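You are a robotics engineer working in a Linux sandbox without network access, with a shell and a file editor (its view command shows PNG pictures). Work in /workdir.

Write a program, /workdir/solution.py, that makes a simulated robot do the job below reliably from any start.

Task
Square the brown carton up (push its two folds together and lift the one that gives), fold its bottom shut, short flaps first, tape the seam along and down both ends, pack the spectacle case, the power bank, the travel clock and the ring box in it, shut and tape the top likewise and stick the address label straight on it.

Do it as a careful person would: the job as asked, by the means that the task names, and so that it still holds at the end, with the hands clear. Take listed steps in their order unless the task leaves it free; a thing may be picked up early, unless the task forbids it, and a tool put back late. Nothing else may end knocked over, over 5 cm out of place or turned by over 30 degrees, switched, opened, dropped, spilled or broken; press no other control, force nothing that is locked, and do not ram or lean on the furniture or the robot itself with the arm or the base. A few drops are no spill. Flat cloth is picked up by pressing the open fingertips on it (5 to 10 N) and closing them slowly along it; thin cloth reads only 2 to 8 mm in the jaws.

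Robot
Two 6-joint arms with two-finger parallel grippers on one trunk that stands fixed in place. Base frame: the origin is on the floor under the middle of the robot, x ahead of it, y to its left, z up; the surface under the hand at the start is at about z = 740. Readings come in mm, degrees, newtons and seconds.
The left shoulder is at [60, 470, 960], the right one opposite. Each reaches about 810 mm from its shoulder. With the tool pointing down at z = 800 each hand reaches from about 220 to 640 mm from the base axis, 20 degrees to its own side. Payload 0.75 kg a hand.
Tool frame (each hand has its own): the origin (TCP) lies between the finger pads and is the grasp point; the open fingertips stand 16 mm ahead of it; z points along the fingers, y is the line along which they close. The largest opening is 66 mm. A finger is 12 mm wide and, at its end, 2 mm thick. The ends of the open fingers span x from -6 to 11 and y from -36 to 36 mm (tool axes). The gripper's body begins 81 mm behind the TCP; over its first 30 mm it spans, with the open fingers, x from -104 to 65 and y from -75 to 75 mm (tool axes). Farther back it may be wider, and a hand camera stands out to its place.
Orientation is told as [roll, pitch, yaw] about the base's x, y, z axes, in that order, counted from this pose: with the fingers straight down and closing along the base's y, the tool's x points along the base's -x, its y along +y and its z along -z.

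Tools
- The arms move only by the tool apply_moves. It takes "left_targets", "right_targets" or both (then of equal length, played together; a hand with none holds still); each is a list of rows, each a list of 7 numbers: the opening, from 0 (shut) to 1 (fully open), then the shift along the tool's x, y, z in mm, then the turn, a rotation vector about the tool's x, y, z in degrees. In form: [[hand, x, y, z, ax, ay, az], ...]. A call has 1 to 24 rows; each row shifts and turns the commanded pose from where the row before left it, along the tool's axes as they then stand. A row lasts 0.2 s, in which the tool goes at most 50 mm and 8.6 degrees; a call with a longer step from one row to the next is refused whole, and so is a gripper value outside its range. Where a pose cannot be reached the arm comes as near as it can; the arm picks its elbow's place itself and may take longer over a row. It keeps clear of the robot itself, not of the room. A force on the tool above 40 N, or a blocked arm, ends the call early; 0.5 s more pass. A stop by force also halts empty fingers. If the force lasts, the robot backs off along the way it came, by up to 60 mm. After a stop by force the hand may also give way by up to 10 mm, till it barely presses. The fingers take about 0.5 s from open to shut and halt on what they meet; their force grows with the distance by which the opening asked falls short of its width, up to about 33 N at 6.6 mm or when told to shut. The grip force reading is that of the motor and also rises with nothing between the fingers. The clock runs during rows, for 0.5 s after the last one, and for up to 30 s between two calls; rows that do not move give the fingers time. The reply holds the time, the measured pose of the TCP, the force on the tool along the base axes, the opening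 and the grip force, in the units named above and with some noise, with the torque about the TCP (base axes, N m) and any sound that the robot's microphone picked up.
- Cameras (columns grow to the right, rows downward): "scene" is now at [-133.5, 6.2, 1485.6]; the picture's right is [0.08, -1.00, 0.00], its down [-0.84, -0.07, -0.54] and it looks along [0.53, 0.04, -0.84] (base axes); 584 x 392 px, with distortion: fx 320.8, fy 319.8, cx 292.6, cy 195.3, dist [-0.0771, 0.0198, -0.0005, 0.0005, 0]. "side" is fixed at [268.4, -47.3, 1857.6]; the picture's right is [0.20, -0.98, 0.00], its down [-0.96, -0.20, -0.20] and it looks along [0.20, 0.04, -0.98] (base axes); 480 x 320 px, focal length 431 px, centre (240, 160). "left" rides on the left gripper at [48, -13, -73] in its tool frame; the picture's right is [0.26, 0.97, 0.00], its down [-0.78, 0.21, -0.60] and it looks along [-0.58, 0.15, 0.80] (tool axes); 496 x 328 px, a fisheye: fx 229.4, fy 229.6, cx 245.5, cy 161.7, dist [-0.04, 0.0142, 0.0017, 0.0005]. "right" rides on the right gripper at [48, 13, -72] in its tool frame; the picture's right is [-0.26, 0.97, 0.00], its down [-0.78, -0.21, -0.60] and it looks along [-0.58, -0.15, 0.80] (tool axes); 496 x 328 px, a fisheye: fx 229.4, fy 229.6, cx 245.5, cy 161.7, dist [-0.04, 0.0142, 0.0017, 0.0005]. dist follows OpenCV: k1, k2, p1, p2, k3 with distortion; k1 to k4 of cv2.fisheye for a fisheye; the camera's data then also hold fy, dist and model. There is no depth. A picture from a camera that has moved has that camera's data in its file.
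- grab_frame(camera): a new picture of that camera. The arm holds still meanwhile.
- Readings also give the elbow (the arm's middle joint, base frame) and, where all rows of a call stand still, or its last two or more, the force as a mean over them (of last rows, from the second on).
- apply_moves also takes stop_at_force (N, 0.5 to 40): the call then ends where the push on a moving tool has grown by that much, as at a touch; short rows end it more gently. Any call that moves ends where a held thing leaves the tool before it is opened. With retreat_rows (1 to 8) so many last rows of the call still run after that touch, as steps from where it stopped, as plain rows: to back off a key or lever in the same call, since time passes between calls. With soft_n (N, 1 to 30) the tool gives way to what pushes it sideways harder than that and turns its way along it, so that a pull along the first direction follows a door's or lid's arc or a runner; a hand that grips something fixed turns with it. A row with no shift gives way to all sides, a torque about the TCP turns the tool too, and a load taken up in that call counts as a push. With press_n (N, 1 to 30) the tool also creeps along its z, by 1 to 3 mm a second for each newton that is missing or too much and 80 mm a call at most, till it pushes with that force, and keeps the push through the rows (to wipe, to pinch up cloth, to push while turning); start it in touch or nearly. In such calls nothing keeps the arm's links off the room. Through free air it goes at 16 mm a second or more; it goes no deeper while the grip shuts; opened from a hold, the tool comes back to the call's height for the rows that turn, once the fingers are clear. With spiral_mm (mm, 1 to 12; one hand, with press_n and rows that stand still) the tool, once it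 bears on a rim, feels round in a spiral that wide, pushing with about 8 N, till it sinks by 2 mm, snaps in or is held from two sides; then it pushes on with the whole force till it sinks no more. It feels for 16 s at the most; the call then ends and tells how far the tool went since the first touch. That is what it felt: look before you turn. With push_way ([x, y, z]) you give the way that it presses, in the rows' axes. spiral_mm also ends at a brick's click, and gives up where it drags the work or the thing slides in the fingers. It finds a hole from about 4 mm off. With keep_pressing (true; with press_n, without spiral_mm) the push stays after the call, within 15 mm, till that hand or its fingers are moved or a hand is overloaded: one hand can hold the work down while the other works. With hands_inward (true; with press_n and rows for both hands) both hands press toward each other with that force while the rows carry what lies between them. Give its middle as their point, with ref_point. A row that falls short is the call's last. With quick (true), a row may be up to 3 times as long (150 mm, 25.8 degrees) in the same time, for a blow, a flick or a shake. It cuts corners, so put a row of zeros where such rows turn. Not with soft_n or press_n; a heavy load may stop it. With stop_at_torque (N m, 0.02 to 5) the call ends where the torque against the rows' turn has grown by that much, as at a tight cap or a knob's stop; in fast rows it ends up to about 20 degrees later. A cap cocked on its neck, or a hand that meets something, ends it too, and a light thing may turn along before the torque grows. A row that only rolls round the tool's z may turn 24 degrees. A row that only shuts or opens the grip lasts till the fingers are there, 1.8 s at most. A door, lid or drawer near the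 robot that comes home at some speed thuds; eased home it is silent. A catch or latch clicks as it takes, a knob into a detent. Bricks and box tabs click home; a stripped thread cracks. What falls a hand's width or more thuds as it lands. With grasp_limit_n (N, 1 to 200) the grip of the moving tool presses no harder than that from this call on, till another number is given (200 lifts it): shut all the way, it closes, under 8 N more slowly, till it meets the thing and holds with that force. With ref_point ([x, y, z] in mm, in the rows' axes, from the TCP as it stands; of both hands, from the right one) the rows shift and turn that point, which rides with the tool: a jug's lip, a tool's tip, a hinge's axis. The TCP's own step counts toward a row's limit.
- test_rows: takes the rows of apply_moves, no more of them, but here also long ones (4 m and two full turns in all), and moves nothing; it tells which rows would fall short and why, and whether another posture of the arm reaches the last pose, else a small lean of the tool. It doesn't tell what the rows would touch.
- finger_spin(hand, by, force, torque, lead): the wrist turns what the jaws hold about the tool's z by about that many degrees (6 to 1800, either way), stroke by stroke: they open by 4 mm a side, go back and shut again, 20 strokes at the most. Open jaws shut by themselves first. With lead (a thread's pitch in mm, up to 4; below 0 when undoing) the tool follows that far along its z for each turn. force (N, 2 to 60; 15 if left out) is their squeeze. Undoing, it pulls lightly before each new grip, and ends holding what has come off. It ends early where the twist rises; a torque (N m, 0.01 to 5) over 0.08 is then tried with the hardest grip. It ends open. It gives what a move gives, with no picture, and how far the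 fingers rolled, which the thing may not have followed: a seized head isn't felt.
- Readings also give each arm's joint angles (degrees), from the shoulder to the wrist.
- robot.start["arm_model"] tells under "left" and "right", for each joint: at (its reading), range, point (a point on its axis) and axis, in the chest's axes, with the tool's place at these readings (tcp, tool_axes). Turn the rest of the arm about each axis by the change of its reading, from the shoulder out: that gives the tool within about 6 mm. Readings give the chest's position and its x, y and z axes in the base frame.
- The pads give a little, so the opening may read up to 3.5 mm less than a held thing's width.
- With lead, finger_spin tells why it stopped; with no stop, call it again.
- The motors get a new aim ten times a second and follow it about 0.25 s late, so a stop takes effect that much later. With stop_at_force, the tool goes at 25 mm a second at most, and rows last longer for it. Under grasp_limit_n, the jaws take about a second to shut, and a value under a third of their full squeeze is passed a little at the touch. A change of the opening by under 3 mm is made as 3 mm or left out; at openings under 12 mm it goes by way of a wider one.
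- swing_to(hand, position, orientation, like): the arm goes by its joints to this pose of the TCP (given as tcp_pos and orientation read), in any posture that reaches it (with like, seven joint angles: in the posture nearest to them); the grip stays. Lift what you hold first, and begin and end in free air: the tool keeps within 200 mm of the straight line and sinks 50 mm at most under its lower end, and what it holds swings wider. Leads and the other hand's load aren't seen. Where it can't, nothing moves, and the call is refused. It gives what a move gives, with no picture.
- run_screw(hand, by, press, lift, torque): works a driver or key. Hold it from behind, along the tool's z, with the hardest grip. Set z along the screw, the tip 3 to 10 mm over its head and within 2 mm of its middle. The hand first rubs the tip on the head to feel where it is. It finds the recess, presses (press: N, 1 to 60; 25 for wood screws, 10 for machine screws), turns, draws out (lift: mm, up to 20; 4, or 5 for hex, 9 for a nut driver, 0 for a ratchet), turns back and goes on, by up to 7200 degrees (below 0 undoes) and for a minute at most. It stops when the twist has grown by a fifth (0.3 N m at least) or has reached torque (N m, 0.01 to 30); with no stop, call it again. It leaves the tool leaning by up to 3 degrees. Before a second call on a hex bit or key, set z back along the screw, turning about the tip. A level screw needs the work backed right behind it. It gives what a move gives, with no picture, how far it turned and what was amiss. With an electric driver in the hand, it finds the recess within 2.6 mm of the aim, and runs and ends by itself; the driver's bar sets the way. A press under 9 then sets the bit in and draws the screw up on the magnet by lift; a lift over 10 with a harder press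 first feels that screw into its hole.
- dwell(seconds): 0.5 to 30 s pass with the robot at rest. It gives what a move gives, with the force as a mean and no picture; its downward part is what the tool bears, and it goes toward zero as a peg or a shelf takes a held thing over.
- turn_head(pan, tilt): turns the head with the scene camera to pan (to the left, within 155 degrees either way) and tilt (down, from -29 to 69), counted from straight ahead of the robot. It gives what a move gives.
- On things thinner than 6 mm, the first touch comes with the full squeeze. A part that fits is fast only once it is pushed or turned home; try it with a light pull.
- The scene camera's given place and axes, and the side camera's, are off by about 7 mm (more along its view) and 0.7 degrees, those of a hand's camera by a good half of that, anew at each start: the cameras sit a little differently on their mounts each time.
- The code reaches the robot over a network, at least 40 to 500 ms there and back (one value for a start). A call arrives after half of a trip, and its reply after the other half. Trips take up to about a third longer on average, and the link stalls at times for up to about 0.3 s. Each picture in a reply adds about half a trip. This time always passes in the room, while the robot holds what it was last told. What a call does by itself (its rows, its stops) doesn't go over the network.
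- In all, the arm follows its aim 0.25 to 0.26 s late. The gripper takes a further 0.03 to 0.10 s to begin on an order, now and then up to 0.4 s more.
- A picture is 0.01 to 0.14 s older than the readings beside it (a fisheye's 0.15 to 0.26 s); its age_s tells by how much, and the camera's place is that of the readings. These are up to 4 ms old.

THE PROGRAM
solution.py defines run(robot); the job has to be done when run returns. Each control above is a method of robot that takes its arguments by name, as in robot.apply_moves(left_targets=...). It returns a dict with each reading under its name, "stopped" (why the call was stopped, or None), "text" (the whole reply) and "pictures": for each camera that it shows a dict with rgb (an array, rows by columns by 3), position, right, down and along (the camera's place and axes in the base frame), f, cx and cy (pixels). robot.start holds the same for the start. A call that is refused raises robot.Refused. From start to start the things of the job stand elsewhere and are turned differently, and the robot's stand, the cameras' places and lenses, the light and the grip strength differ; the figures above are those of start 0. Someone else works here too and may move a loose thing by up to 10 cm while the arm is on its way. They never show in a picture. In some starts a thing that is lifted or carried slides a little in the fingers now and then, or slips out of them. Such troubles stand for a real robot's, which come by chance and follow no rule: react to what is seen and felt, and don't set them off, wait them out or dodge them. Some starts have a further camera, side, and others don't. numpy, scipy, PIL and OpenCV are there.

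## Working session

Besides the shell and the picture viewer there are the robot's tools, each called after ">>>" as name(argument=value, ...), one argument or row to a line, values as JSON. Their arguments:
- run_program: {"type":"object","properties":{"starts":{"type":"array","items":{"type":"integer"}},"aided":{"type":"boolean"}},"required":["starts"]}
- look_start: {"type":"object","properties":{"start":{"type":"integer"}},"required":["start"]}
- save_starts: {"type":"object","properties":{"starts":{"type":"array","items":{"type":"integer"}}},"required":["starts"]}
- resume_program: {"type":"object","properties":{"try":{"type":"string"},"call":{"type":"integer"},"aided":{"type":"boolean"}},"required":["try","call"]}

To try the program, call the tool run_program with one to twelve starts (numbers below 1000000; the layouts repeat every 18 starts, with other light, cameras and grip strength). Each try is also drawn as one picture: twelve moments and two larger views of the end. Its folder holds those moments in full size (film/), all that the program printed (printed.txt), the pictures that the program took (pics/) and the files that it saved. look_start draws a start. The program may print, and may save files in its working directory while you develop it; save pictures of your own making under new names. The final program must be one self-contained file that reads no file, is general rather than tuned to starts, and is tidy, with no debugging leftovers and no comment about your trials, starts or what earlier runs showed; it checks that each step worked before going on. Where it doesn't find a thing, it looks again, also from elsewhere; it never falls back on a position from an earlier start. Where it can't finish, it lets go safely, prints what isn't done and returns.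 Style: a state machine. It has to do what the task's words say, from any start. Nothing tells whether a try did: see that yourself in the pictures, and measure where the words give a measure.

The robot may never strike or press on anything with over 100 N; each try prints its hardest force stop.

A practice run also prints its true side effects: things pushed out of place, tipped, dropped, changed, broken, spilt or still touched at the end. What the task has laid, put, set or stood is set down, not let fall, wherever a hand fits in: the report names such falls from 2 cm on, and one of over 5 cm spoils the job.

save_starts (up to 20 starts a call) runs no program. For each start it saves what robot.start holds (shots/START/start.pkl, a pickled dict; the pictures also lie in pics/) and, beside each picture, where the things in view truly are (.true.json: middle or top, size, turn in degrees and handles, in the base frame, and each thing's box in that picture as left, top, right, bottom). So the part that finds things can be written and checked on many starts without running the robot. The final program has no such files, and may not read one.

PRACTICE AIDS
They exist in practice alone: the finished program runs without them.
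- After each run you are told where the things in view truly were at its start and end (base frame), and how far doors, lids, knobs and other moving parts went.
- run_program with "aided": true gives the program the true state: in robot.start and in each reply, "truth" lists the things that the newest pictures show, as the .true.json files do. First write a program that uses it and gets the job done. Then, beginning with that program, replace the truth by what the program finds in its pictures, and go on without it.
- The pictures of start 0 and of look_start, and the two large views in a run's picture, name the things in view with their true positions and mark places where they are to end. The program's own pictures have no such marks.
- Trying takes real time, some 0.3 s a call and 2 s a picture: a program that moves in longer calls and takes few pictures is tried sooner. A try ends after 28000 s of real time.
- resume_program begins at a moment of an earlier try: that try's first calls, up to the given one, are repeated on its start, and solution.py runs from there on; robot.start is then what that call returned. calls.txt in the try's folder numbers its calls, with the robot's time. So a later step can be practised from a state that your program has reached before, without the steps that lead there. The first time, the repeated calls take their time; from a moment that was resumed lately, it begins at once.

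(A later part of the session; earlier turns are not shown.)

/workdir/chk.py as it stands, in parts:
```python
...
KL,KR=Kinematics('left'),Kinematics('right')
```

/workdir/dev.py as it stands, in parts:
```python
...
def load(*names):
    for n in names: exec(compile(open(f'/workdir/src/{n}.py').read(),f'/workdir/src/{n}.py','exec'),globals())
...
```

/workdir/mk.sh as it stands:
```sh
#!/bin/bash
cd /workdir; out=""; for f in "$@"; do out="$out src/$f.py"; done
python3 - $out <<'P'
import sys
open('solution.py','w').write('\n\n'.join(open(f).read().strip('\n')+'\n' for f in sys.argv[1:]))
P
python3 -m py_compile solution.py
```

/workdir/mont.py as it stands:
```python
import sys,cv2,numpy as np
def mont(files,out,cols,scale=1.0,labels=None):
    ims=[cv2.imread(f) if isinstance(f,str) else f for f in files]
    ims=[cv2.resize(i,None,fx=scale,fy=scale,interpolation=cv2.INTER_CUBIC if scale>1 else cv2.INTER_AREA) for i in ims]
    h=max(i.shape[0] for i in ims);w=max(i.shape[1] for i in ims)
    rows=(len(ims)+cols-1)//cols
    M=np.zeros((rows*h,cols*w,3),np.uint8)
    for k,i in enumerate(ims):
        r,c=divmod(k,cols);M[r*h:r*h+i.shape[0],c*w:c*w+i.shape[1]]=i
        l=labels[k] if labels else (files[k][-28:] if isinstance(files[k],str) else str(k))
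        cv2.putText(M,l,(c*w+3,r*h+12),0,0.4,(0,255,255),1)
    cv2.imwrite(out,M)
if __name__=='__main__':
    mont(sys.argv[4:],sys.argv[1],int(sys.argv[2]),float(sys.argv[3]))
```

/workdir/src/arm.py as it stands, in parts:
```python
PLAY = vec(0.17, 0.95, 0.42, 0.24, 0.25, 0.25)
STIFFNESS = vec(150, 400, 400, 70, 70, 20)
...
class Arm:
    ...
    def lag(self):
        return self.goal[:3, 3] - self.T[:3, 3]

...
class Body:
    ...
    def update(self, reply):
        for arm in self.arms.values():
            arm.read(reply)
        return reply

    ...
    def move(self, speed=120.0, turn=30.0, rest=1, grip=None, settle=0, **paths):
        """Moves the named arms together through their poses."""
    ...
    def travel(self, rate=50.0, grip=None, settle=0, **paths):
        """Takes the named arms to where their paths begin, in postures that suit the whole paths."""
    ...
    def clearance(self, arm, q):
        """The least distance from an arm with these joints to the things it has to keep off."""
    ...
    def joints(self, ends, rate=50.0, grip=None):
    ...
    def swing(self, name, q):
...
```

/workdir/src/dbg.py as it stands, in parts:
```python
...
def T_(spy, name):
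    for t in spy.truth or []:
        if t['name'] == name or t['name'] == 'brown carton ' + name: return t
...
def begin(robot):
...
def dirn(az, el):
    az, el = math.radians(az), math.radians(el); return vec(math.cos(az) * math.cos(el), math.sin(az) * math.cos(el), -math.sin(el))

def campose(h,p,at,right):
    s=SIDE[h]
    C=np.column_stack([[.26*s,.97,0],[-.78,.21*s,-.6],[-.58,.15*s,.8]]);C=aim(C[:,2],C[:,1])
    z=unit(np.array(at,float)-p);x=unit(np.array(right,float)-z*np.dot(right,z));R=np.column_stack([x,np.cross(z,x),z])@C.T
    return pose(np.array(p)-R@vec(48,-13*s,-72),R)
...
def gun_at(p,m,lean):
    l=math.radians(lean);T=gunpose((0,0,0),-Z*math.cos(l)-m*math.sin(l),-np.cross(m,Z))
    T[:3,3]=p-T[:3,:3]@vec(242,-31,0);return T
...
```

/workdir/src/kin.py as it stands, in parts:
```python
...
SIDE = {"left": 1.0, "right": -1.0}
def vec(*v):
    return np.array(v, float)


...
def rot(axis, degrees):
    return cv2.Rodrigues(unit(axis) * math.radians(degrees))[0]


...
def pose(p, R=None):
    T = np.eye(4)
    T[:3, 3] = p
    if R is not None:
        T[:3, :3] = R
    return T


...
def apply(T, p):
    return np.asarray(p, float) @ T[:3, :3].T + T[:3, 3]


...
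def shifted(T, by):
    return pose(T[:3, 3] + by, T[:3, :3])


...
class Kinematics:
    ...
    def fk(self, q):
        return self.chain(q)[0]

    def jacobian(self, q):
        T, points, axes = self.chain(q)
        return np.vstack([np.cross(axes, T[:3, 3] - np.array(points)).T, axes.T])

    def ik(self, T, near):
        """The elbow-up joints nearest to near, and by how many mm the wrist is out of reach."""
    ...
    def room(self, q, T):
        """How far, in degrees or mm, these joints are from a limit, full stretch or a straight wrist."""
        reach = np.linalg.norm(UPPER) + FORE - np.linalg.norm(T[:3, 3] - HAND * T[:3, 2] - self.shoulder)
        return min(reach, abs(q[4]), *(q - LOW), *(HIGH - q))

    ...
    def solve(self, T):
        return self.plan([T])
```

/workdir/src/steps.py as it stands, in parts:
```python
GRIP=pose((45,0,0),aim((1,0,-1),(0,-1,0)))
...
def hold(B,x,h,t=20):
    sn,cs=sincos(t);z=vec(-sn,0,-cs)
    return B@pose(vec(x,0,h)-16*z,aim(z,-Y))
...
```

>>> resume_program(
  try="050_start10",
  call=154,
  aided=true,
)

```text
start 10: the program ran to its end; ended at 370 s after 61 calls; force stops 0; side effects: parcel back bottom is still touched; parcel gun is still touched; picture: runs/052_start10/film.png
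truly, at the start (base frame, mm): brown carton middle [445.0, 45.0, 742.0], turned -90.0 degrees; spectacle case middle [487.0, 369.0, 757.0], turned -67.0 degrees; brown carton inside top [400.0, 45.0, 828.0], turned -90.0 degrees; power bank middle [599.0, 281.0, 751.0], turned -61.0 degrees; travel clock middle [296.0, 381.0, 753.0], turned -83.0 degrees; ring box middle [384.0, 406.0, 757.0], turned -53.0 degrees; address label middle [605.0, -410.0, 815.0], turned -90.0 degrees; brown carton front bottom flap middle [351.0, 45.0, 742.0], turned to 0.0 degrees (shut 90.0, open 0.0); brown carton back bottom flap middle [351.0, -125.0, 752.0], turned to 0.0 degrees (shut 90.0, open 0.0); brown carton left bottom flap middle [355.0, 80.0, 749.0], turned to 0.0 degrees (shut 90.0, open 0.0); brown carton left wall middle [445.0, 80.0, 749.0], turned to 2.0 degrees (shut 90.0, open 0.0); brown carton back wall middle [445.0, -125.0, 752.0], turned to 178.0 degrees (shut 90.0, open 0.0); brown carton front top flap middle [539.0, 45.0, 742.0], turned to 0.0 degrees (shut 90.0, open 0.0); brown carton left top flap middle [535.0, 80.0, 749.0], turned to 0.0 degrees (shut 90.0, open 0.0); brown carton back top flap middle [539.0, -125.0, 752.0], turned to 0.0 degrees (shut 90.0, open 0.0); red tape gun middle [411.0, -396.0, 769.0], turned 45.0 degrees
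truly, at the end (base frame, mm): brown carton middle [338.0, -131.0, 876.0], turned -36.0 degrees; spectacle case middle [487.0, 369.0, 757.0], turned -67.0 degrees; brown carton inside top [390.0, -61.0, 920.0], turned -36.0 degrees; power bank middle [599.0, 281.0, 751.0], turned -61.0 degrees; travel clock middle [296.0, 381.0, 753.0], turned -83.0 degrees; ring box middle [384.0, 406.0, 757.0], turned -53.0 degrees; address label middle [605.0, -410.0, 815.0], turned -90.0 degrees; brown carton back bottom flap middle [421.0, -29.0, 926.0], turned to 90.3 degrees (shut 90.0, open 0.0); red tape gun middle [233.0, 48.0, 1047.0], turned -25.0 degrees; brown carton back wall middle [446.0, 5.0, 876.0], turned to 92.3 degrees (shut 90.0, open 0.0); brown carton left bottom flap middle [328.0, -17.0, 919.0], turned to 95.2 degrees (shut 90.0, open 0.0); brown carton front bottom flap middle [364.0, -96.0, 926.0], turned to 90.2 degrees (shut 90.0, open 0.0); brown carton right bottom flap middle [457.0, -108.0, 923.0], turned to 90.0 degrees (shut 90.0, open 0.0); brown carton left wall middle [294.0, 9.0, 876.0], turned to 87.7 degrees (shut 90.0, open 0.0); brown carton right wall middle [491.0, -135.0, 876.0], turned to 87.7 degrees (shut 90.0, open 0.0); brown carton left top flap middle [294.0, 9.0, 786.0], turned to 0.0 degrees (shut 90.0, open 0.0)
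truly, parts that move: brown carton front bottom flap turns from 90 (shut) to 0 (open) degrees: 0 at the start, 0 to 90.3 on the way, 90.2 at the end; brown carton back bottom flap turns from 90 (shut) to 0 (open) degrees: 0 at the start, 0 to 90.3 on the way, 90.3 at the end; brown carton left bottom flap turns from 90 (shut) to 0 (open) degrees: 0 at the start, 0 to 95.2 on the way, 95.2 at the end; brown carton left wall turns from 90 (shut) to 0 (open) degrees: 2 at the start, 2 to 87.7 on the way, 87.7 at the end; brown carton back wall turns from 90 (shut) to 0 (open) degrees: 178 at the start, 92.3 to 178 on the way, 92.3 at the end; brown carton front top flap turns from 90 (shut) to 0 (open) degrees: 0 at the start, 0 to 0.8 on the way, 0.7 at the end; brown carton left top flap turns from 90 (shut) to 0 (open) degrees: 0 at the start, 0 to 0 on the way, 0 at the end; brown carton back top flap turns from 90 (shut) to 0 (open) degrees: 0 at the start, 0 to 0.8 on the way, 0.8 at the end
  15.,   94.]), 93) [397.5 -53. ] 144
   !! 159 heard: rip, rip
#160 (-112, -10, 0) w22.0 lag [11. -4.  0.] (array([-176.,   15.,  136.]), 93) [395. -51.] 144
   !! 161 heard: rip
#162 (-112, 8, 2) w21.7 lag [ 1. -1. -4.] (array([-155.,   11.,  158.]), 94) [395. -51.] 144
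#164 (-108, 12, 4) w21.7 lag [ 1. -1. -1.] (array([-147.,   11.,  162.]), 94) [395. -51.] 144
   !! 165 heard: rip
#166 (-90, -1, 8) w21.7 lag [ -0.  -2. -12.] (array([-117.,   11.,  162.]), 95) [395. -51.] 144
#168 (-30, -1, 8) w21.7 lag [ -1.  -2. -13.] (array([-56.,  11., 162.]), 95) [395. -51.] 144
   !! 170 heard: snap, rip
   !! 172 heard: rip
#173 (30, -1, 8) w21.7 lag [ -2.  -5. -13.] (array([  6.,  13., 162.]), 95) [398.  -52.5] 144
#175 (105, -1, 10) w21.7 lag [ -1.  -5. -14.] (array([ 86.,  13., 162.]), 95) [398.  -52.5] 144
#177 (108, 14, 10) w21.7 lag [ -4.  -5. -10.] (array([ 91.,  14., 174.]), 94) [398.  -52.5] 144
   !! 178 heard: snap, rip
#180 (108, 14, 65) w21.7 lag [ -6.  -5. -11.] (array([224.,  14., 126.]), 94) [398.  -52.5] 144
[95.2, 90.0, 90.3, 90.1]
#186 t338 rehold [95.2, 90.0, 90.3, 90.2] [391.5 -62. ] 144 [  7.   7. -26.] F[ 2. -4. 38.] [  9.  -0. -12.] F[  3. -13.  -5.]
== checkpoint edge call 187
#189 (108, 4, 65) w21.7 lag [ -8.  -5. -15.] (array([227.,  14., 120.]), 94) [391.5 -62. ] 144
#191 (124, 4, 65) w21.7 lag [ -6.  -5. -11.] (array([240.,  14., 116.]), 94) [391.5 -62. ] 144
#193 (136, 0, 65) w21.7 lag [ -7.  -4. -10.] (array([253.,  13., 110.]), 94) [391.5 -62. ] 144
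#195 (136, -12, 65) w21.7 lag [ -7.  -5. -10.] (array([253.,  13.,  98.]), 94) [391.5 -62. ] 144
#197 (122, -20, 65) w21.7 lag [-8. -2. -1.] (array([240.,  12.,  82.]), 93) [392. -62.] 144
#199 (120, -40, 65) w21.7 lag [-8. -3. -7.] (array([238.,  12.,  66.]), 94) [392. -62.] 144
#201 (120, -65, 65) w21.7 lag [ -6.  -4. -11.] (array([237.,  14.,  46.]), 94) [392. -62.] 144
== checkpoint down call 203
#205 (120, -65, 50) w21.7 lag [-6. -3. -2.] (array([206.,  13.,  62.]), 94) [392. -62.] 144
#207 (120, -65, 40) w21.7 lag [-10.  -3.  -5.] (array([186.,  13.,  78.]), 94) [392. -62.] 144
#209 (120, -65, 30) w21.7 lag [-15.  -5. -10.] (array([169.,  14.,  90.]), 95) [392.5 -62.5] 144
#211 (120, -65, 20) w21.7 lag [-18.  -5. -17.] (array([148.,  13., 100.]), 95) [392.5 -63. ] 144
#213 (150, -65, 20) w21.7 lag [ -4.  -3. -10.] (array([161.,  13.,  94.]), 93) [392.5 -63. ] 144
   !! 214 heard: snap
#215 (180, -40, 20) w21.7 lag [ -4.  -4. -11.] (array([192.,  14., 120.]), 94) [392.5 -63. ] 144
```

```bash
cd /workdir && ls runs/052_start10/pics | grep left.png; cat rot.py; cat last.sh; python3 rot.py v/m.png 3 1.3 $(ls runs/052_start10/pics/*left.png | tail -6)
```

```text
205_left.png
207_left.png
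217_left.png
219_left.png
221_left.png
238_left.png
import sys,cv2,numpy as np
from mont import mont
out,cols,scale=sys.argv[1],int(sys.argv[2]),float(sys.argv[3]);fs=sys.argv[4:]
ims=[]
for f in fs:
    im=cv2.imread(f)
    if 'left' in f or 'right' in f: im=im[::-1,::-1].copy()
    ims.append((255*(im/255.)**.7).astype(np.uint8))
mont(ims,out,cols,scale,[f[-14:] for f in fs])
#!/bin/bash
# crop latest film to the 12 moments
d=$(ls -d runs/* | tail -1); python3 -c "
import cv2
im=cv2.imread('$d/film.png')[:600];cv2.imwrite('v/m.png',(255*(im/255.)**.75).astype('uint8'))"
```

View /workdir/v/m.png

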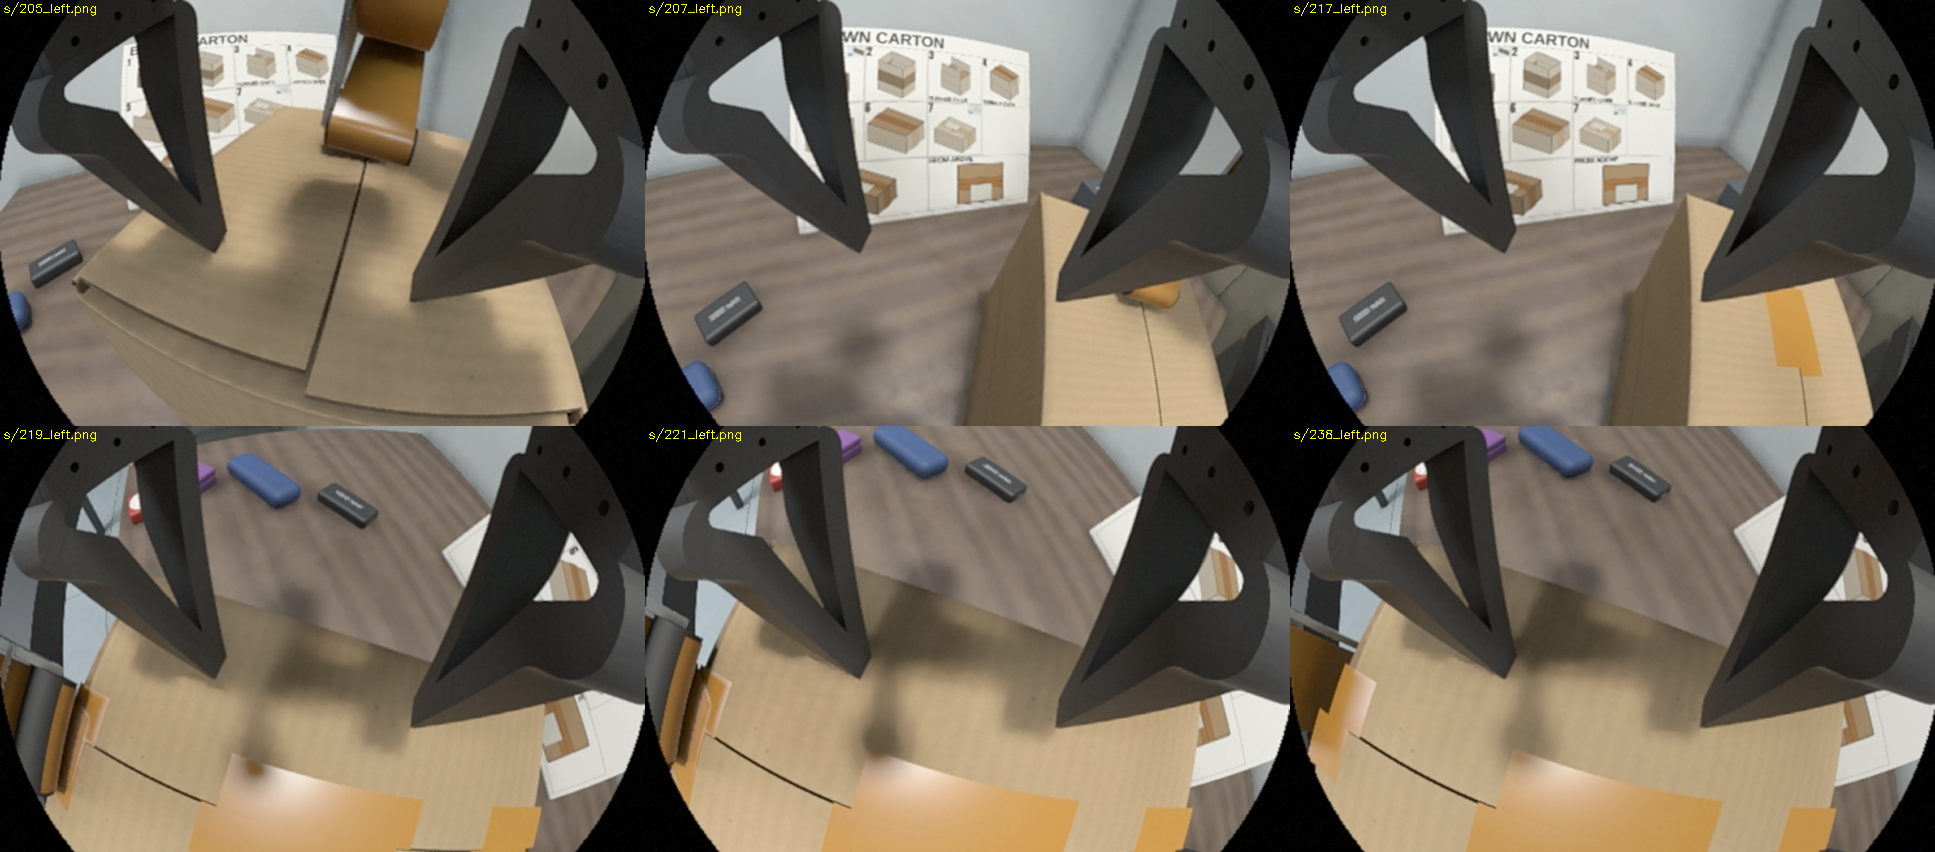

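View /workdir/runs/052_start10/film.png

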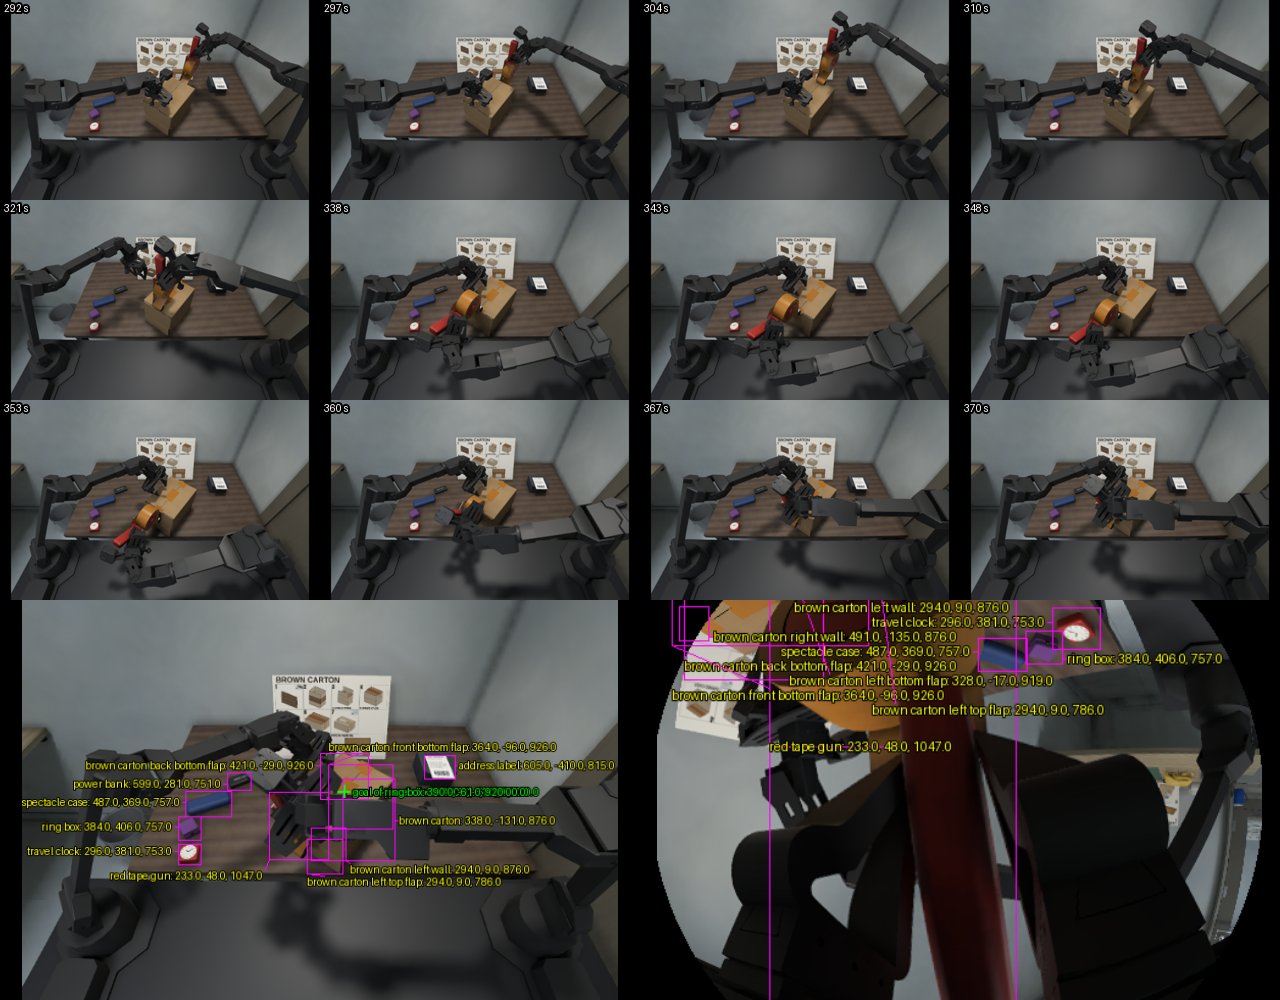

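```bash
cd /workdir && cat chk.py; cat src/e21.py | tail -22; python3 - <<'E'
import pickle,glob
from chk import *
c=pickle.load(open(glob.glob('runs/050_start10/ck_start*')[0],'rb'))
print({k:v for k,v in c['arms']['right'].items() if k in('trim','lead','push','load','q','q_goal')})
B=pose((396.5,-53,926.5),rot(Z,144))
q=c['arms']['right']['q_goal']
for x,z,l in((-136,-55,0),(-136,-10,0),(-90,14,8),(0,14,8),(100,14,8),(136,-10,65),(136,-60,65),(136,-60,80)):
    T=B@gun_at(vec(x,0,z),X,l)@GRIP;q,_=KR.ik(T,q);J=KR.jacobian(q)
    r=apply(B,(x,0,z))-T[:3,3]
    Jp=(J[:3]+np.cross(J[3:].T,r).T)/1000
    Jp=B[:3,:3].T@Jp
    C=Jp@np.diag(1/STIFFNESS)@Jp.T*1000
    print((x,z,l),q.round(),round(KR.room(q,T)),'C mm/N',C.round(2).tolist(),'play',(np.abs(Jp)@np.radians(PLAY)*1000).round(1))
E
```

```text
import dev;from dev import *
dev.load('arm','dbg');globals().update({k:v for k,v in vars(dev).items() if not k.startswith('_')})
KL,KR=Kinematics('left'),Kinematics('right')
def run(robot):
    b,ck,ex=begin(robot);L,R=b.left,b.right;assert ck
    K=lambda c,yaw,a:pose(c,rot(Z,yaw)@rot(Y,a))
    b.look('scene');c,az=where(b);c[2]=876;yaw=az-90
    carry(b,[K(c,yaw,90),K(c+15*Z,yaw,90),K((375,-30,891),30,90),K((395,-60,891),60,90),K((395,-60,874),60,90)],(unit(vec(1,-.3,-.27)),dirn(0,-15)))
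    fold_short(b,frame(b),152)
    save(b,'short')
    fold_long(b,frame(b));assert T_(b.robot,'front bottom flap')['now']>45
    B=frame(b);b.obstacles['carton']=(shifted(B,-65*Z),vec(124,89,120))
    hold_and_gun(b,B,gunpose((357,-474,769),(1,1,0),Z))
    B=frame(b);b.obstacles['carton']=(shifted(B,-93*Z),vec(124,89,95));R.cargo=CARGO
    P=lambda x,z,lean=0:B@gun_at(vec(x,0,z),X,lean)@GRIP
    b.travel(right=[P(-170,-55),P(-112,-55),P(-112,14),P(112,0,12),P(112,14,65),P(120,-60,65)],rate=30,settle=2);fl(b,'ready')
    save(b,'start',B=B)
    for x,z,l in((-140,-55,0),(-112,-55,0),(-112,-10,0),(-112,8,2),(-108,14,4),(-100,6,6),(-90,-1,8),(-30,-1,8)):
        b.move(right=P(x,z,l),speed=30,rest=2);fl(b,'%d %d w%.1f'%(x,z,R.width))
    b.look('left')
    b.move(left=hold(B,75,20),speed=30);fl(b,'left up');b.look('left')
    b.move(left=hold(B,75,70),speed=60);fl(b,'left up');b.look('left')
    save(b,'mid',B=B)
{'q': array([ 24.2,  19.3,  73.8,  27.5,  49.8, -40.9]), 'trim': array([ 0.6, -1.1, -0.1, -1.2, -0.4,  0.8]), 'q_goal': array([ 24.1,  19.1,  73.6,  27.5,  49.8, -40.7]), 'lead': array([ 0.2, -0.9,  0.4, -0.2, -0.2, -0.2]), 'push': array([0., 0., 4.]), 'load': array([0., 0., 4.])}Traceback (most recent call last):
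  File "<stdin>", line 8, in <module>
NameError: name 'GRIP' is not defined
```

```bash
cd /workdir && sed -i "s/dev.load('arm','dbg')/dev.load('arm','dbg','steps')/" chk.py && grep -n "ready" -A3 runs/050_start10/printed.txt | cut -c1-200; cat > src/e24.py <<'E'
def run(robot):
    global PLAY
    b,ck,ex=begin(robot);L,R=b.left,b.right;assert ck
    B=pose((396.5,-53,926.5),rot(Z,144))
    P=lambda x,z,lean=0:B@gun_at(vec(x,11,z),X,lean)@GRIP
    np.set_printoptions(precision=2)
    b.move(right=P(-180,60,0),speed=60)
    b.move(left=hold(B,85,60));b.move(left=shifted(hold(B,85,60),vec(30,200,40)))
    PLAY=PLAY*0;R.trim[:]=0;R.push=np.zeros(3);L.trim[:]=0
    def test(A):
      q0=A.q_goal.copy()
      for sg in(1,-1,1,-1):
        for rate in (10,):
            b.joints({A.name:q0+sg*vec(2,2,-2,3,3,3)},rate=rate);r=b.update(b.robot.dwell(seconds=.5))
            J=A.kin.jacobian(A.q);tau=J[:3].T@A.force/1000+J[3:].T@A.torque
            print(A.name,sg,'err',A.kin.ik(A.command,A.q)[0]-A.q,'tau',tau,'F',A.force.round(),A.lag().round())
    print(R.q);test(R);print(L.q);test(L)
    b.move(right=[P(-100,70,8),P(100,70,8)],speed=60);print(R.q);test(R)
    b.move(right=P(130,70,65),speed=60);print(R.q);test(R)
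E
./mk.sh kin cam arm dbg steps e24;  python3 - <<'E'
import pickle,glob
from chk import *
c=pickle.load(open(glob.glob('runs/050_start10/ck_start*')[0],'rb'))
B=pose((396.5,-53,926.5),rot(Z,144))
q=c['arms']['right']['q_goal']
for x,z,l in((-136,-55,0),(-136,-10,0),(-90,14,8),(0,14,8),(100,14,8),(136,-10,65),(136,-60,65),(136,-60,80)):
    T=B@gun_at(vec(x,0,z),X,l)@GRIP;q,_=KR.ik(T,q);J=KR.jacobian(q)
    r=apply(B,(x,0,z))-T[:3,3]
    Jp=(J[:3]+np.cross(J[3:].T,r).T)/1000
    Jp=B[:3,:3].T@Jp
    C=Jp@np.diag(1/STIFFNESS)@Jp.T*1000
    print((x,z,l),q.round(),round(KR.room(q,T)),'C mm/N',C.round(2).tolist(),'play',(np.abs(Jp)@np.radians(PLAY)*1000).round(1))
E
```

```text
14:#153 t292 ready [95.2, 90.0, 90.2, 90.3] [395. -52.] 144 [ -2.   1. -21.] F[-4.  2. 19.] [ 1. -1.  4.] F[13.  6. -3.]
15-== checkpoint start call 154
16-#156 t295 -140 -55 w21.7 [95.2, 90.0, 90.2, 90.3] [397.5 -53.5] 144 [ -2.   1. -21.] F[-4.  2. 19.] [-1.  1.  2.] F[19.  8.  0.]
17-#158 t297 -112 -55 w22.0 [95.2, 90.0, 90.2, 90.3] [397.5 -53.5] 144 [ -2.   1. -21.] F[-4.  3. 19.] [-8. 11. -2.] F[21.  5.  0.]
(-136, -55, 0) [ 28.  16.  78.  25.  47. -37.] 47 C mm/N [[4.77, -0.4, 0.02], [-0.4, 1.95, -1.06], [0.02, -1.06, 1.47]] play [ 6.1  6.1 13.1]
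(-136, -10, 0) [ 28.  16.  70.  23.  55. -33.] 54 C mm/N [[4.81, -0.51, 0.11], [-0.51, 1.97, -1.01], [0.11, -1.01, 1.49]] play [ 5.6  5.2 13.1]
(-90, 14, 8) [ 40.  10.  74.   6.  51. -19.] 51 C mm/N [[4.72, -0.49, -0.17], [-0.49, 1.96, -1.03], [-0.17, -1.03, 1.52]] play [ 4.7  4.7 13. ]
(0, 14, 8) [52.  7. 77. -6. 50. -3.] 50 C mm/N [[4.67, -0.31, -0.05], [-0.31, 1.91, -1.05], [-0.05, -1.05, 1.49]] play [ 3.8  4.3 12.8]
(100, 14, 8) [ 67.   9.  75. -18.  54.  14.] 54 C mm/N [[4.76, -0.06, 0.06], [-0.06, 1.84, -0.99], [0.06, -0.99, 1.46]] play [ 4.7  4.5 12.9]
(136, -10, 65) [100.  49.  47. -73.  86.  22.] 21 C mm/N [[2.9, -0.31, -0.98], [-0.31, 1.79, -0.36], [-0.98, -0.36, 2.66]] play [ 4.7  3.9 10.9]
(136, -60, 65) [100.  51.  52. -73.  84.  30.] 19 C mm/N [[2.93, -0.33, -0.94], [-0.33, 1.81, -0.42], [-0.94, -0.42, 2.69]] play [ 5.5  4.7 11. ]
(136, -60, 80) [102.  65.  39. -83.  91.  22.] 5 C mm/N [[2.43, -0.35, -0.51], [-0.35, 1.79, -0.18], [-0.51, -0.18, 2.97]] play [ 4.6  4.2 10.7]
```

>>> resume_program(
  try="050_start10",
  call=154,
  aided=true,
)

```text
start 10: the program ran to its end; ended at 390 s after 38 calls; force stops 0; side effects: parcel gun is still touched; picture: runs/053_start10/film.png
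truly, at the start (base frame, mm): brown carton middle [445.0, 45.0, 742.0], turned -90.0 degrees; spectacle case middle [487.0, 369.0, 757.0], turned -67.0 degrees; brown carton inside top [400.0, 45.0, 828.0], turned -90.0 degrees; power bank middle [599.0, 281.0, 751.0], turned -61.0 degrees; travel clock middle [296.0, 381.0, 753.0], turned -83.0 degrees; ring box middle [384.0, 406.0, 757.0], turned -53.0 degrees; address label middle [605.0, -410.0, 815.0], turned -90.0 degrees; brown carton front bottom flap middle [351.0, 45.0, 742.0], turned to 0.0 degrees (shut 90.0, open 0.0); brown carton back bottom flap middle [351.0, -125.0, 752.0], turned to 0.0 degrees (shut 90.0, open 0.0); brown carton left bottom flap middle [355.0, 80.0, 749.0], turned to 0.0 degrees (shut 90.0, open 0.0); brown carton left wall middle [445.0, 80.0, 749.0], turned to 2.0 degrees (shut 90.0, open 0.0); brown carton back wall middle [445.0, -125.0, 752.0], turned to 178.0 degrees (shut 90.0, open 0.0); brown carton front top flap middle [539.0, 45.0, 742.0], turned to 0.0 degrees (shut 90.0, open 0.0); brown carton left top flap middle [535.0, 80.0, 749.0], turned to 0.0 degrees (shut 90.0, open 0.0); brown carton back top flap middle [539.0, -125.0, 752.0], turned to 0.0 degrees (shut 90.0, open 0.0); red tape gun middle [411.0, -396.0, 769.0], turned 45.0 degrees
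truly, at the end (base frame, mm): brown carton middle [319.0, 16.0, 876.0], turned -5.0 degrees; spectacle case middle [487.0, 369.0, 757.0], turned -67.0 degrees; brown carton inside top [327.0, 102.0, 921.0], turned -5.0 degrees; power bank middle [599.0, 281.0, 751.0], turned -61.0 degrees; travel clock middle [296.0, 381.0, 753.0], turned -83.0 degrees; ring box middle [384.0, 406.0, 757.0], turned -53.0 degrees; address label middle [605.0, -410.0, 815.0], turned -90.0 degrees; red tape gun middle [217.0, 91.0, 1095.0], turned -25.0 degrees; brown carton back bottom flap middle [339.0, 154.0, 953.0], turned to 52.8 degrees (shut 90.0, open 0.0); brown carton back wall middle [342.0, 188.0, 876.0], turned to 92.3 degrees (shut 90.0, open 0.0); brown carton right bottom flap middle [409.0, 96.0, 924.0], turned to 89.3 degrees (shut 90.0, open 0.0); brown carton front bottom flap middle [322.0, 50.0, 953.0], turned to 53.3 degrees (shut 90.0, open 0.0); brown carton left bottom flap middle [252.0, 108.0, 920.0], turned to 94.5 degrees (shut 90.0, open 0.0); brown carton right wall middle [452.0, 90.0, 876.0], turned to 87.7 degrees (shut 90.0, open 0.0); brown carton left wall middle [209.0, 114.0, 876.0], turned to 87.7 degrees (shut 90.0, open 0.0); brown carton back top flap middle [342.0, 187.0, 783.0], turned to 1.2 degrees (shut 90.0, open 0.0)
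truly, parts that move: brown carton front bottom flap turns from 90 (shut) to 0 (open) degrees: 0 at the start, 0 to 90.2 on the way, 53.3 at the end; brown carton back bottom flap turns from 90 (shut) to 0 (open) degrees: 0 at the start, 0 to 90.3 on the way, 52.8 at the end; brown carton left bottom flap turns from 90 (shut) to 0 (open) degrees: 0 at the start, 0 to 95.2 on the way, 94.5 at the end; brown carton left wall turns from 90 (shut) to 0 (open) degrees: 2 at the start, 2 to 88 on the way, 87.7 at the end; brown carton back wall turns from 90 (shut) to 0 (open) degrees: 178 at the start, 92 to 178 on the way, 92.3 at the end; brown carton front top flap turns from 90 (shut) to 0 (open) degrees: 0 at the start, 0 to 0.8 on the way, 0.8 at the end; brown carton left top flap turns from 90 (shut) to 0 (open) degrees: 0 at the start, 0 to 0 on the way, 0 at the end; brown carton back top flap turns from 90 (shut) to 0 (open) degrees: 0 at the start, 0 to 1.2 on the way, 1.2 at the end
resumed /workdir/runs/050_start10/ck_start_154.pkl 1.9
[ 21.8  22.5  45.   22.9  73.1 -30.4]
right 1 err [ 0.92  0.35 -1.15 -0.82 -0.07  0.8 ] tau [ 1.66  4.48  6.59 -0.73  4.78 -0.04] F [-18.  -8. -16.] [-2.  7.  3.]
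right -1 err [ 0.92 -2.65 -0.15 -1.72 -0.87  0.4 ] tau [-1.08  2.43 -1.58 -0.05 -2.87  0.14] F [17.  6.  3.] [-9.  0. 27.]
right 1 err [ 0.92  0.25 -0.85 -0.62 -0.47  0.5 ] tau [ 1.57  4.53  6.55 -0.77  4.72 -0.02] F [-18.  -8. -16.] [-2.  7.  3.]
right -1 err [ 0.82 -2.75 -0.25 -1.32 -0.97  0.2 ] tau [-0.84  3.02 -0.92 -0.07 -2.38  0.1 ] F [16.  6.  1.] [-9.  1. 30.]
[ 43.8  -6.  101.9  -3.   64.    8.5]
left 1 err [-0.02 -0.08 -0.76  0.26 -0.15 -0.25] tau [-0.19  1.05  3.75 -0.15  1.89 -0.03] F [-6.  7. -5.] [ 2. -3.  5.]
left -1 err [-0.22 -1.58 -0.06  0.16 -0.35 -0.25] tau [ 0.3  -0.25 -3.38 -0.03 -1.95 -0.03] F [ 8. -7.  3.] [ 0.  1. 12.]
left 1 err [ 0.08 -0.08 -0.56  0.36 -0.25 -0.05] tau [-0.07  0.96  3.68 -0.1   1.84 -0.06] F [-7.  7. -5.] [ 1. -3.  4.]
left -1 err [-0.32 -1.78  0.14  0.16 -0.45 -0.35] tau [ 0.45 -0.15 -3.32  0.1  -1.97  0.02] F [ 7. -8.  3.] [ 0.  2. 12.]
[ 66.9   8.1  65.5 -15.9  64.4  11.1]
right 1 err [-0.08  0.99 -1.28  0.32 -0.25 -0.04] tau [-1.06  4.16  6.84  0.26  3.95 -0.01] F [ -5. -15. -15.] [1. 6. 0.]
right -1 err [ 0.02 -1.81 -0.08 -0.88 -0.75 -0.24] tau [ 1.07  1.79 -2.68  0.32 -2.85  0.19] F [ 7. 16.  5.] [-1. -6. 20.]
right 1 err [-0.08  0.89 -1.08  0.22 -0.25  0.06] tau [-1.05  4.06  6.84  0.31  4.01  0.04] F [ -5. -15. -15.] [2. 5. 1.]
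right -1 err [-0.28 -1.61 -0.38 -0.38 -0.65 -0.34] tau [ 1.27  1.66 -3.08  0.28 -3.1   0.12] F [ 7. 17.  6.] [ 1. -6. 20.]
[100.2  44.1  40.  -72.1  90.4  12.3]
right 1 err [-0.11  1.07 -2.48  0.38  0.43 -0.98] tau [-3.55  0.87  2.28  0.66  3.31  0.07] F [  4. -17.  -6.] [-0.  3.  1.]
right -1 err [-0.41 -1.83 -1.48 -0.62 -0.17 -1.18] tau [ 1.66  4.73  1.53  1.79 -1.82  0.22] F [-1.  9. -7.] [ 5. -5. 28.]
right 1 err [-0.01  1.17 -2.38  0.28  0.53 -0.58] tau [-3.32  0.79  1.99  0.52  2.81  0.05] F [  4. -14.  -5.] [-0.  2. -0.]
right -1 err [-0.51 -1.93 -1.08 -0.72 -0.17 -0.88] tau [-0.59  5.    3.15  2.37  0.91  0.24] F [  0.  -5. -10.] [ 6. -6. 27.]
```

```bash
cd /workdir
cat dev.py mont.py; ls shots/0/pics; python3 mont.py v/m.png 4 0.8 $(for i in 0 2 3 4 5 9 11 12 13 15 16 17; do echo shots/$i/pics/*scene.png; done)
```

```text
import sys,pickle,json,glob
def load(*names):
    for n in names: exec(compile(open(f'/workdir/src/{n}.py').read(),f'/workdir/src/{n}.py','exec'),globals())
load('kin','cam')
from mont import mont
np.set_printoptions(precision=2,suppress=True,linewidth=220)
def loadpic(f):
    d=json.load(open(f.replace('.png','.json')));d['rgb']=cv2.imread(f)[:,:,::-1].copy();return d
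def draw(im,P,pts,col,T=None,s=1,closed=True):
    pts=np.asarray(pts,float);n=len(pts)
    for i in range(n if closed else n-1):
        uv=P.project(np.linspace(pts[i],pts[(i+1)%n],12),T)
        cv2.polylines(im,[np.round(((uv+.5)*s-.5)*16).clip(-1e6,1e6).astype(np.int32)],False,col,1,cv2.LINE_AA,4)
def ortho(P,z,x0=0,x1=1000,y0=-750,y1=650,s=0.7,grid=100):
    yy,xx=np.meshgrid(np.arange(y1,y0,-1/s),np.arange(x1,x0,-1/s))
    uv=P.project(np.stack([xx,yy,np.full_like(xx,z)],-1).reshape(-1,3)).reshape(xx.shape+(2,)).astype(np.float32)
    im=cv2.remap(P.rgb[:,:,::-1],uv[...,0],uv[...,1],cv2.INTER_CUBIC);im=(255*(im/255.)**.7).astype(np.uint8)
    if grid:
      for x in range(-(-x0//grid)*grid,x1,grid):
        cv2.putText(im,str(x),(0,int((x1-x)*s)+3),0,.35,(0,255,0))
        for y in range(-(-y0//grid)*grid,y1,grid): cv2.circle(im,(int((y1-y)*s),int((x1-x)*s)),1,(0,0,255),-1)
      for y in range(-(-y0//grid)*grid,y1,grid): cv2.putText(im,str(y),(int((y1-y)*s)-10,25),0,.35,(0,255,0))
    return im
import sys,cv2,numpy as np
def mont(files,out,cols,scale=1.0,labels=None):
    ims=[cv2.imread(f) if isinstance(f,str) else f for f in files]
    ims=[cv2.resize(i,None,fx=scale,fy=scale,interpolation=cv2.INTER_CUBIC if scale>1 else cv2.INTER_AREA) for i in ims]
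    h=max(i.shape[0] for i in ims);w=max(i.shape[1] for i in ims)
    rows=(len(ims)+cols-1)//cols
    M=np.zeros((rows*h,cols*w,3),np.uint8)
    for k,i in enumerate(ims):
        r,c=divmod(k,cols);M[r*h:r*h+i.shape[0],c*w:c*w+i.shape[1]]=i
        l=labels[k] if labels else (files[k][-28:] if isinstance(files[k],str) else str(k))
        cv2.putText(M,l,(c*w+3,r*h+12),0,0.4,(0,255,255),1)
    cv2.imwrite(out,M)
if __name__=='__main__':
    mont(sys.argv[4:],sys.argv[1],int(sys.argv[2]),float(sys.argv[3]))
000_left.json
000_left.png
000_left.true.json
000_right.json
000_right.png
000_right.true.json
000_scene.json
000_scene.png
000_scene.true.json
000_side.json
000_side.png
000_side.true.json
```

View /workdir/v/m.png

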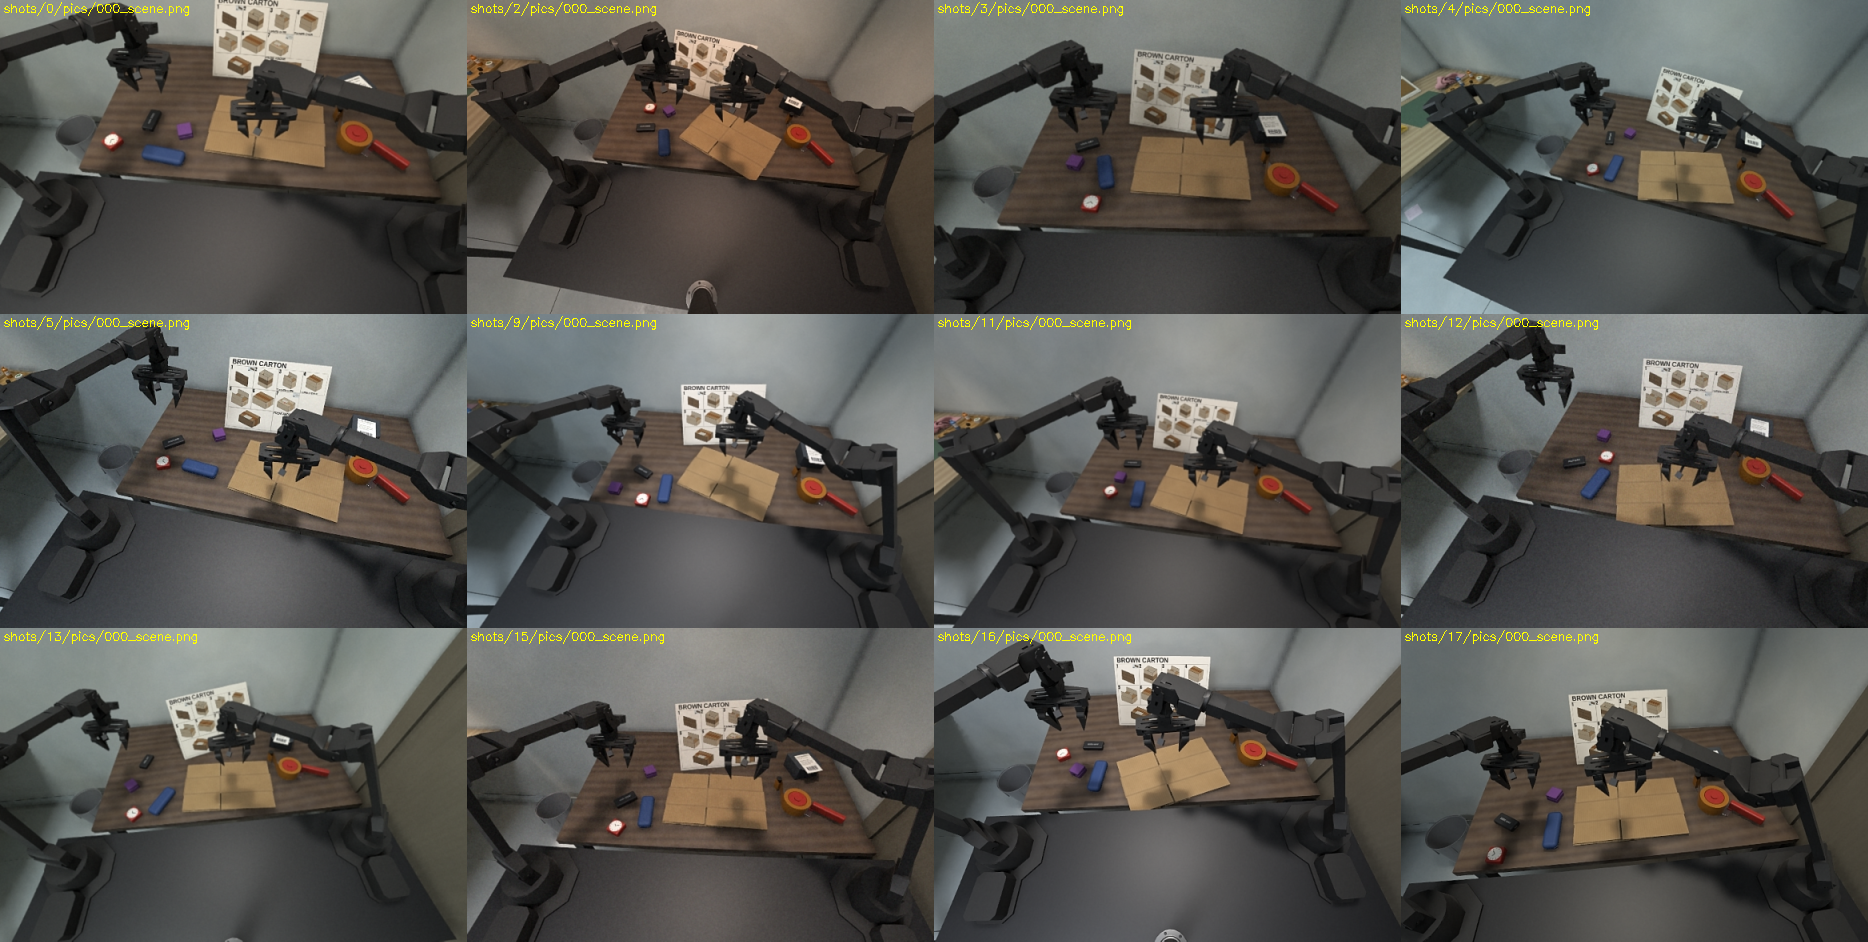

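```bash
cd /workdir && cat > src/e25.py <<'E'
def run(robot):
    global PLAY
    b,ck,ex=begin(robot);L,R=b.left,b.right
    PLAY=PLAY*0
    c=T_(b.robot,'brown carton');print(c)
    F=pose(c['centre'],rot(Z,c['yaw']));mid=apply(F,(85,0,8))
    b.obstacles['leaflet']=(pose((830,0,900)),vec(140,400,180));b.obstacles['table']=(pose((500,0,770)),vec(500,700,60))
    rng=np.random.default_rng(int(b.right.T[0,3]*10));log=[]
    b.robot.turn_head(pan=0,tilt=50)
    def note(A,sg,pic=True):
        b.update(b.robot.dwell(seconds=.5))
        r=b.robot.grab_frame(camera=A.name) if pic else None
        log.append(dict(arm=A.name,sg=sg,q=A.q.copy(),T=A.T.copy(),cmd=A.command.copy(),F=A.force,pic=r and r['pictures'][A.name]))
    park={'left':vec(-10,-20,80,0,90,0),'right':vec(-10,-20,80,0,90,0)}
    b.joints(park)
    for n in park: b.swing(n,park[n])
    log.append(dict(arm='scene',pic=b.robot.grab_frame(camera='scene')['pictures']['scene']))
    for A in(L,R):
        poses=[]
        while len(poses)<12:
            d=dirn(rng.uniform(-180,180),rng.uniform(30,90));p=mid-d*rng.uniform(270,400)
            T=campose(A.name,p,mid+rng.normal(0,30,3)*vec(1,1,0),rng.normal(size=3))
            q,room=A.kin.solve(T)
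            if room>14 and b.clearance(A,q)>45 and p[1]*SIDE[A.name]>-130: poses.append(q)
        poses.sort(key=lambda q:(q[4]>0,q[5]))
        for q in poses:
            b.travel(**{A.name:A.kin.fk(q)},rate=70);q=A.q_goal.copy()
            sg=rng.choice([-1,1],6)
            for s in(sg,-sg):
                b.joints({A.name:q-s*vec(3,4,3,4,4,5)},rate=30);b.joints({A.name:q},rate=20);note(A,s)
        b.travel(**{A.name:A.kin.fk(park[A.name])},rate=70)
    pickle.dump(dict(log=log,truth=robot.start['truth']),open('cal.pkl','wb'))
E
./mk.sh kin cam arm dbg steps e25
```

```text
(no output)
```

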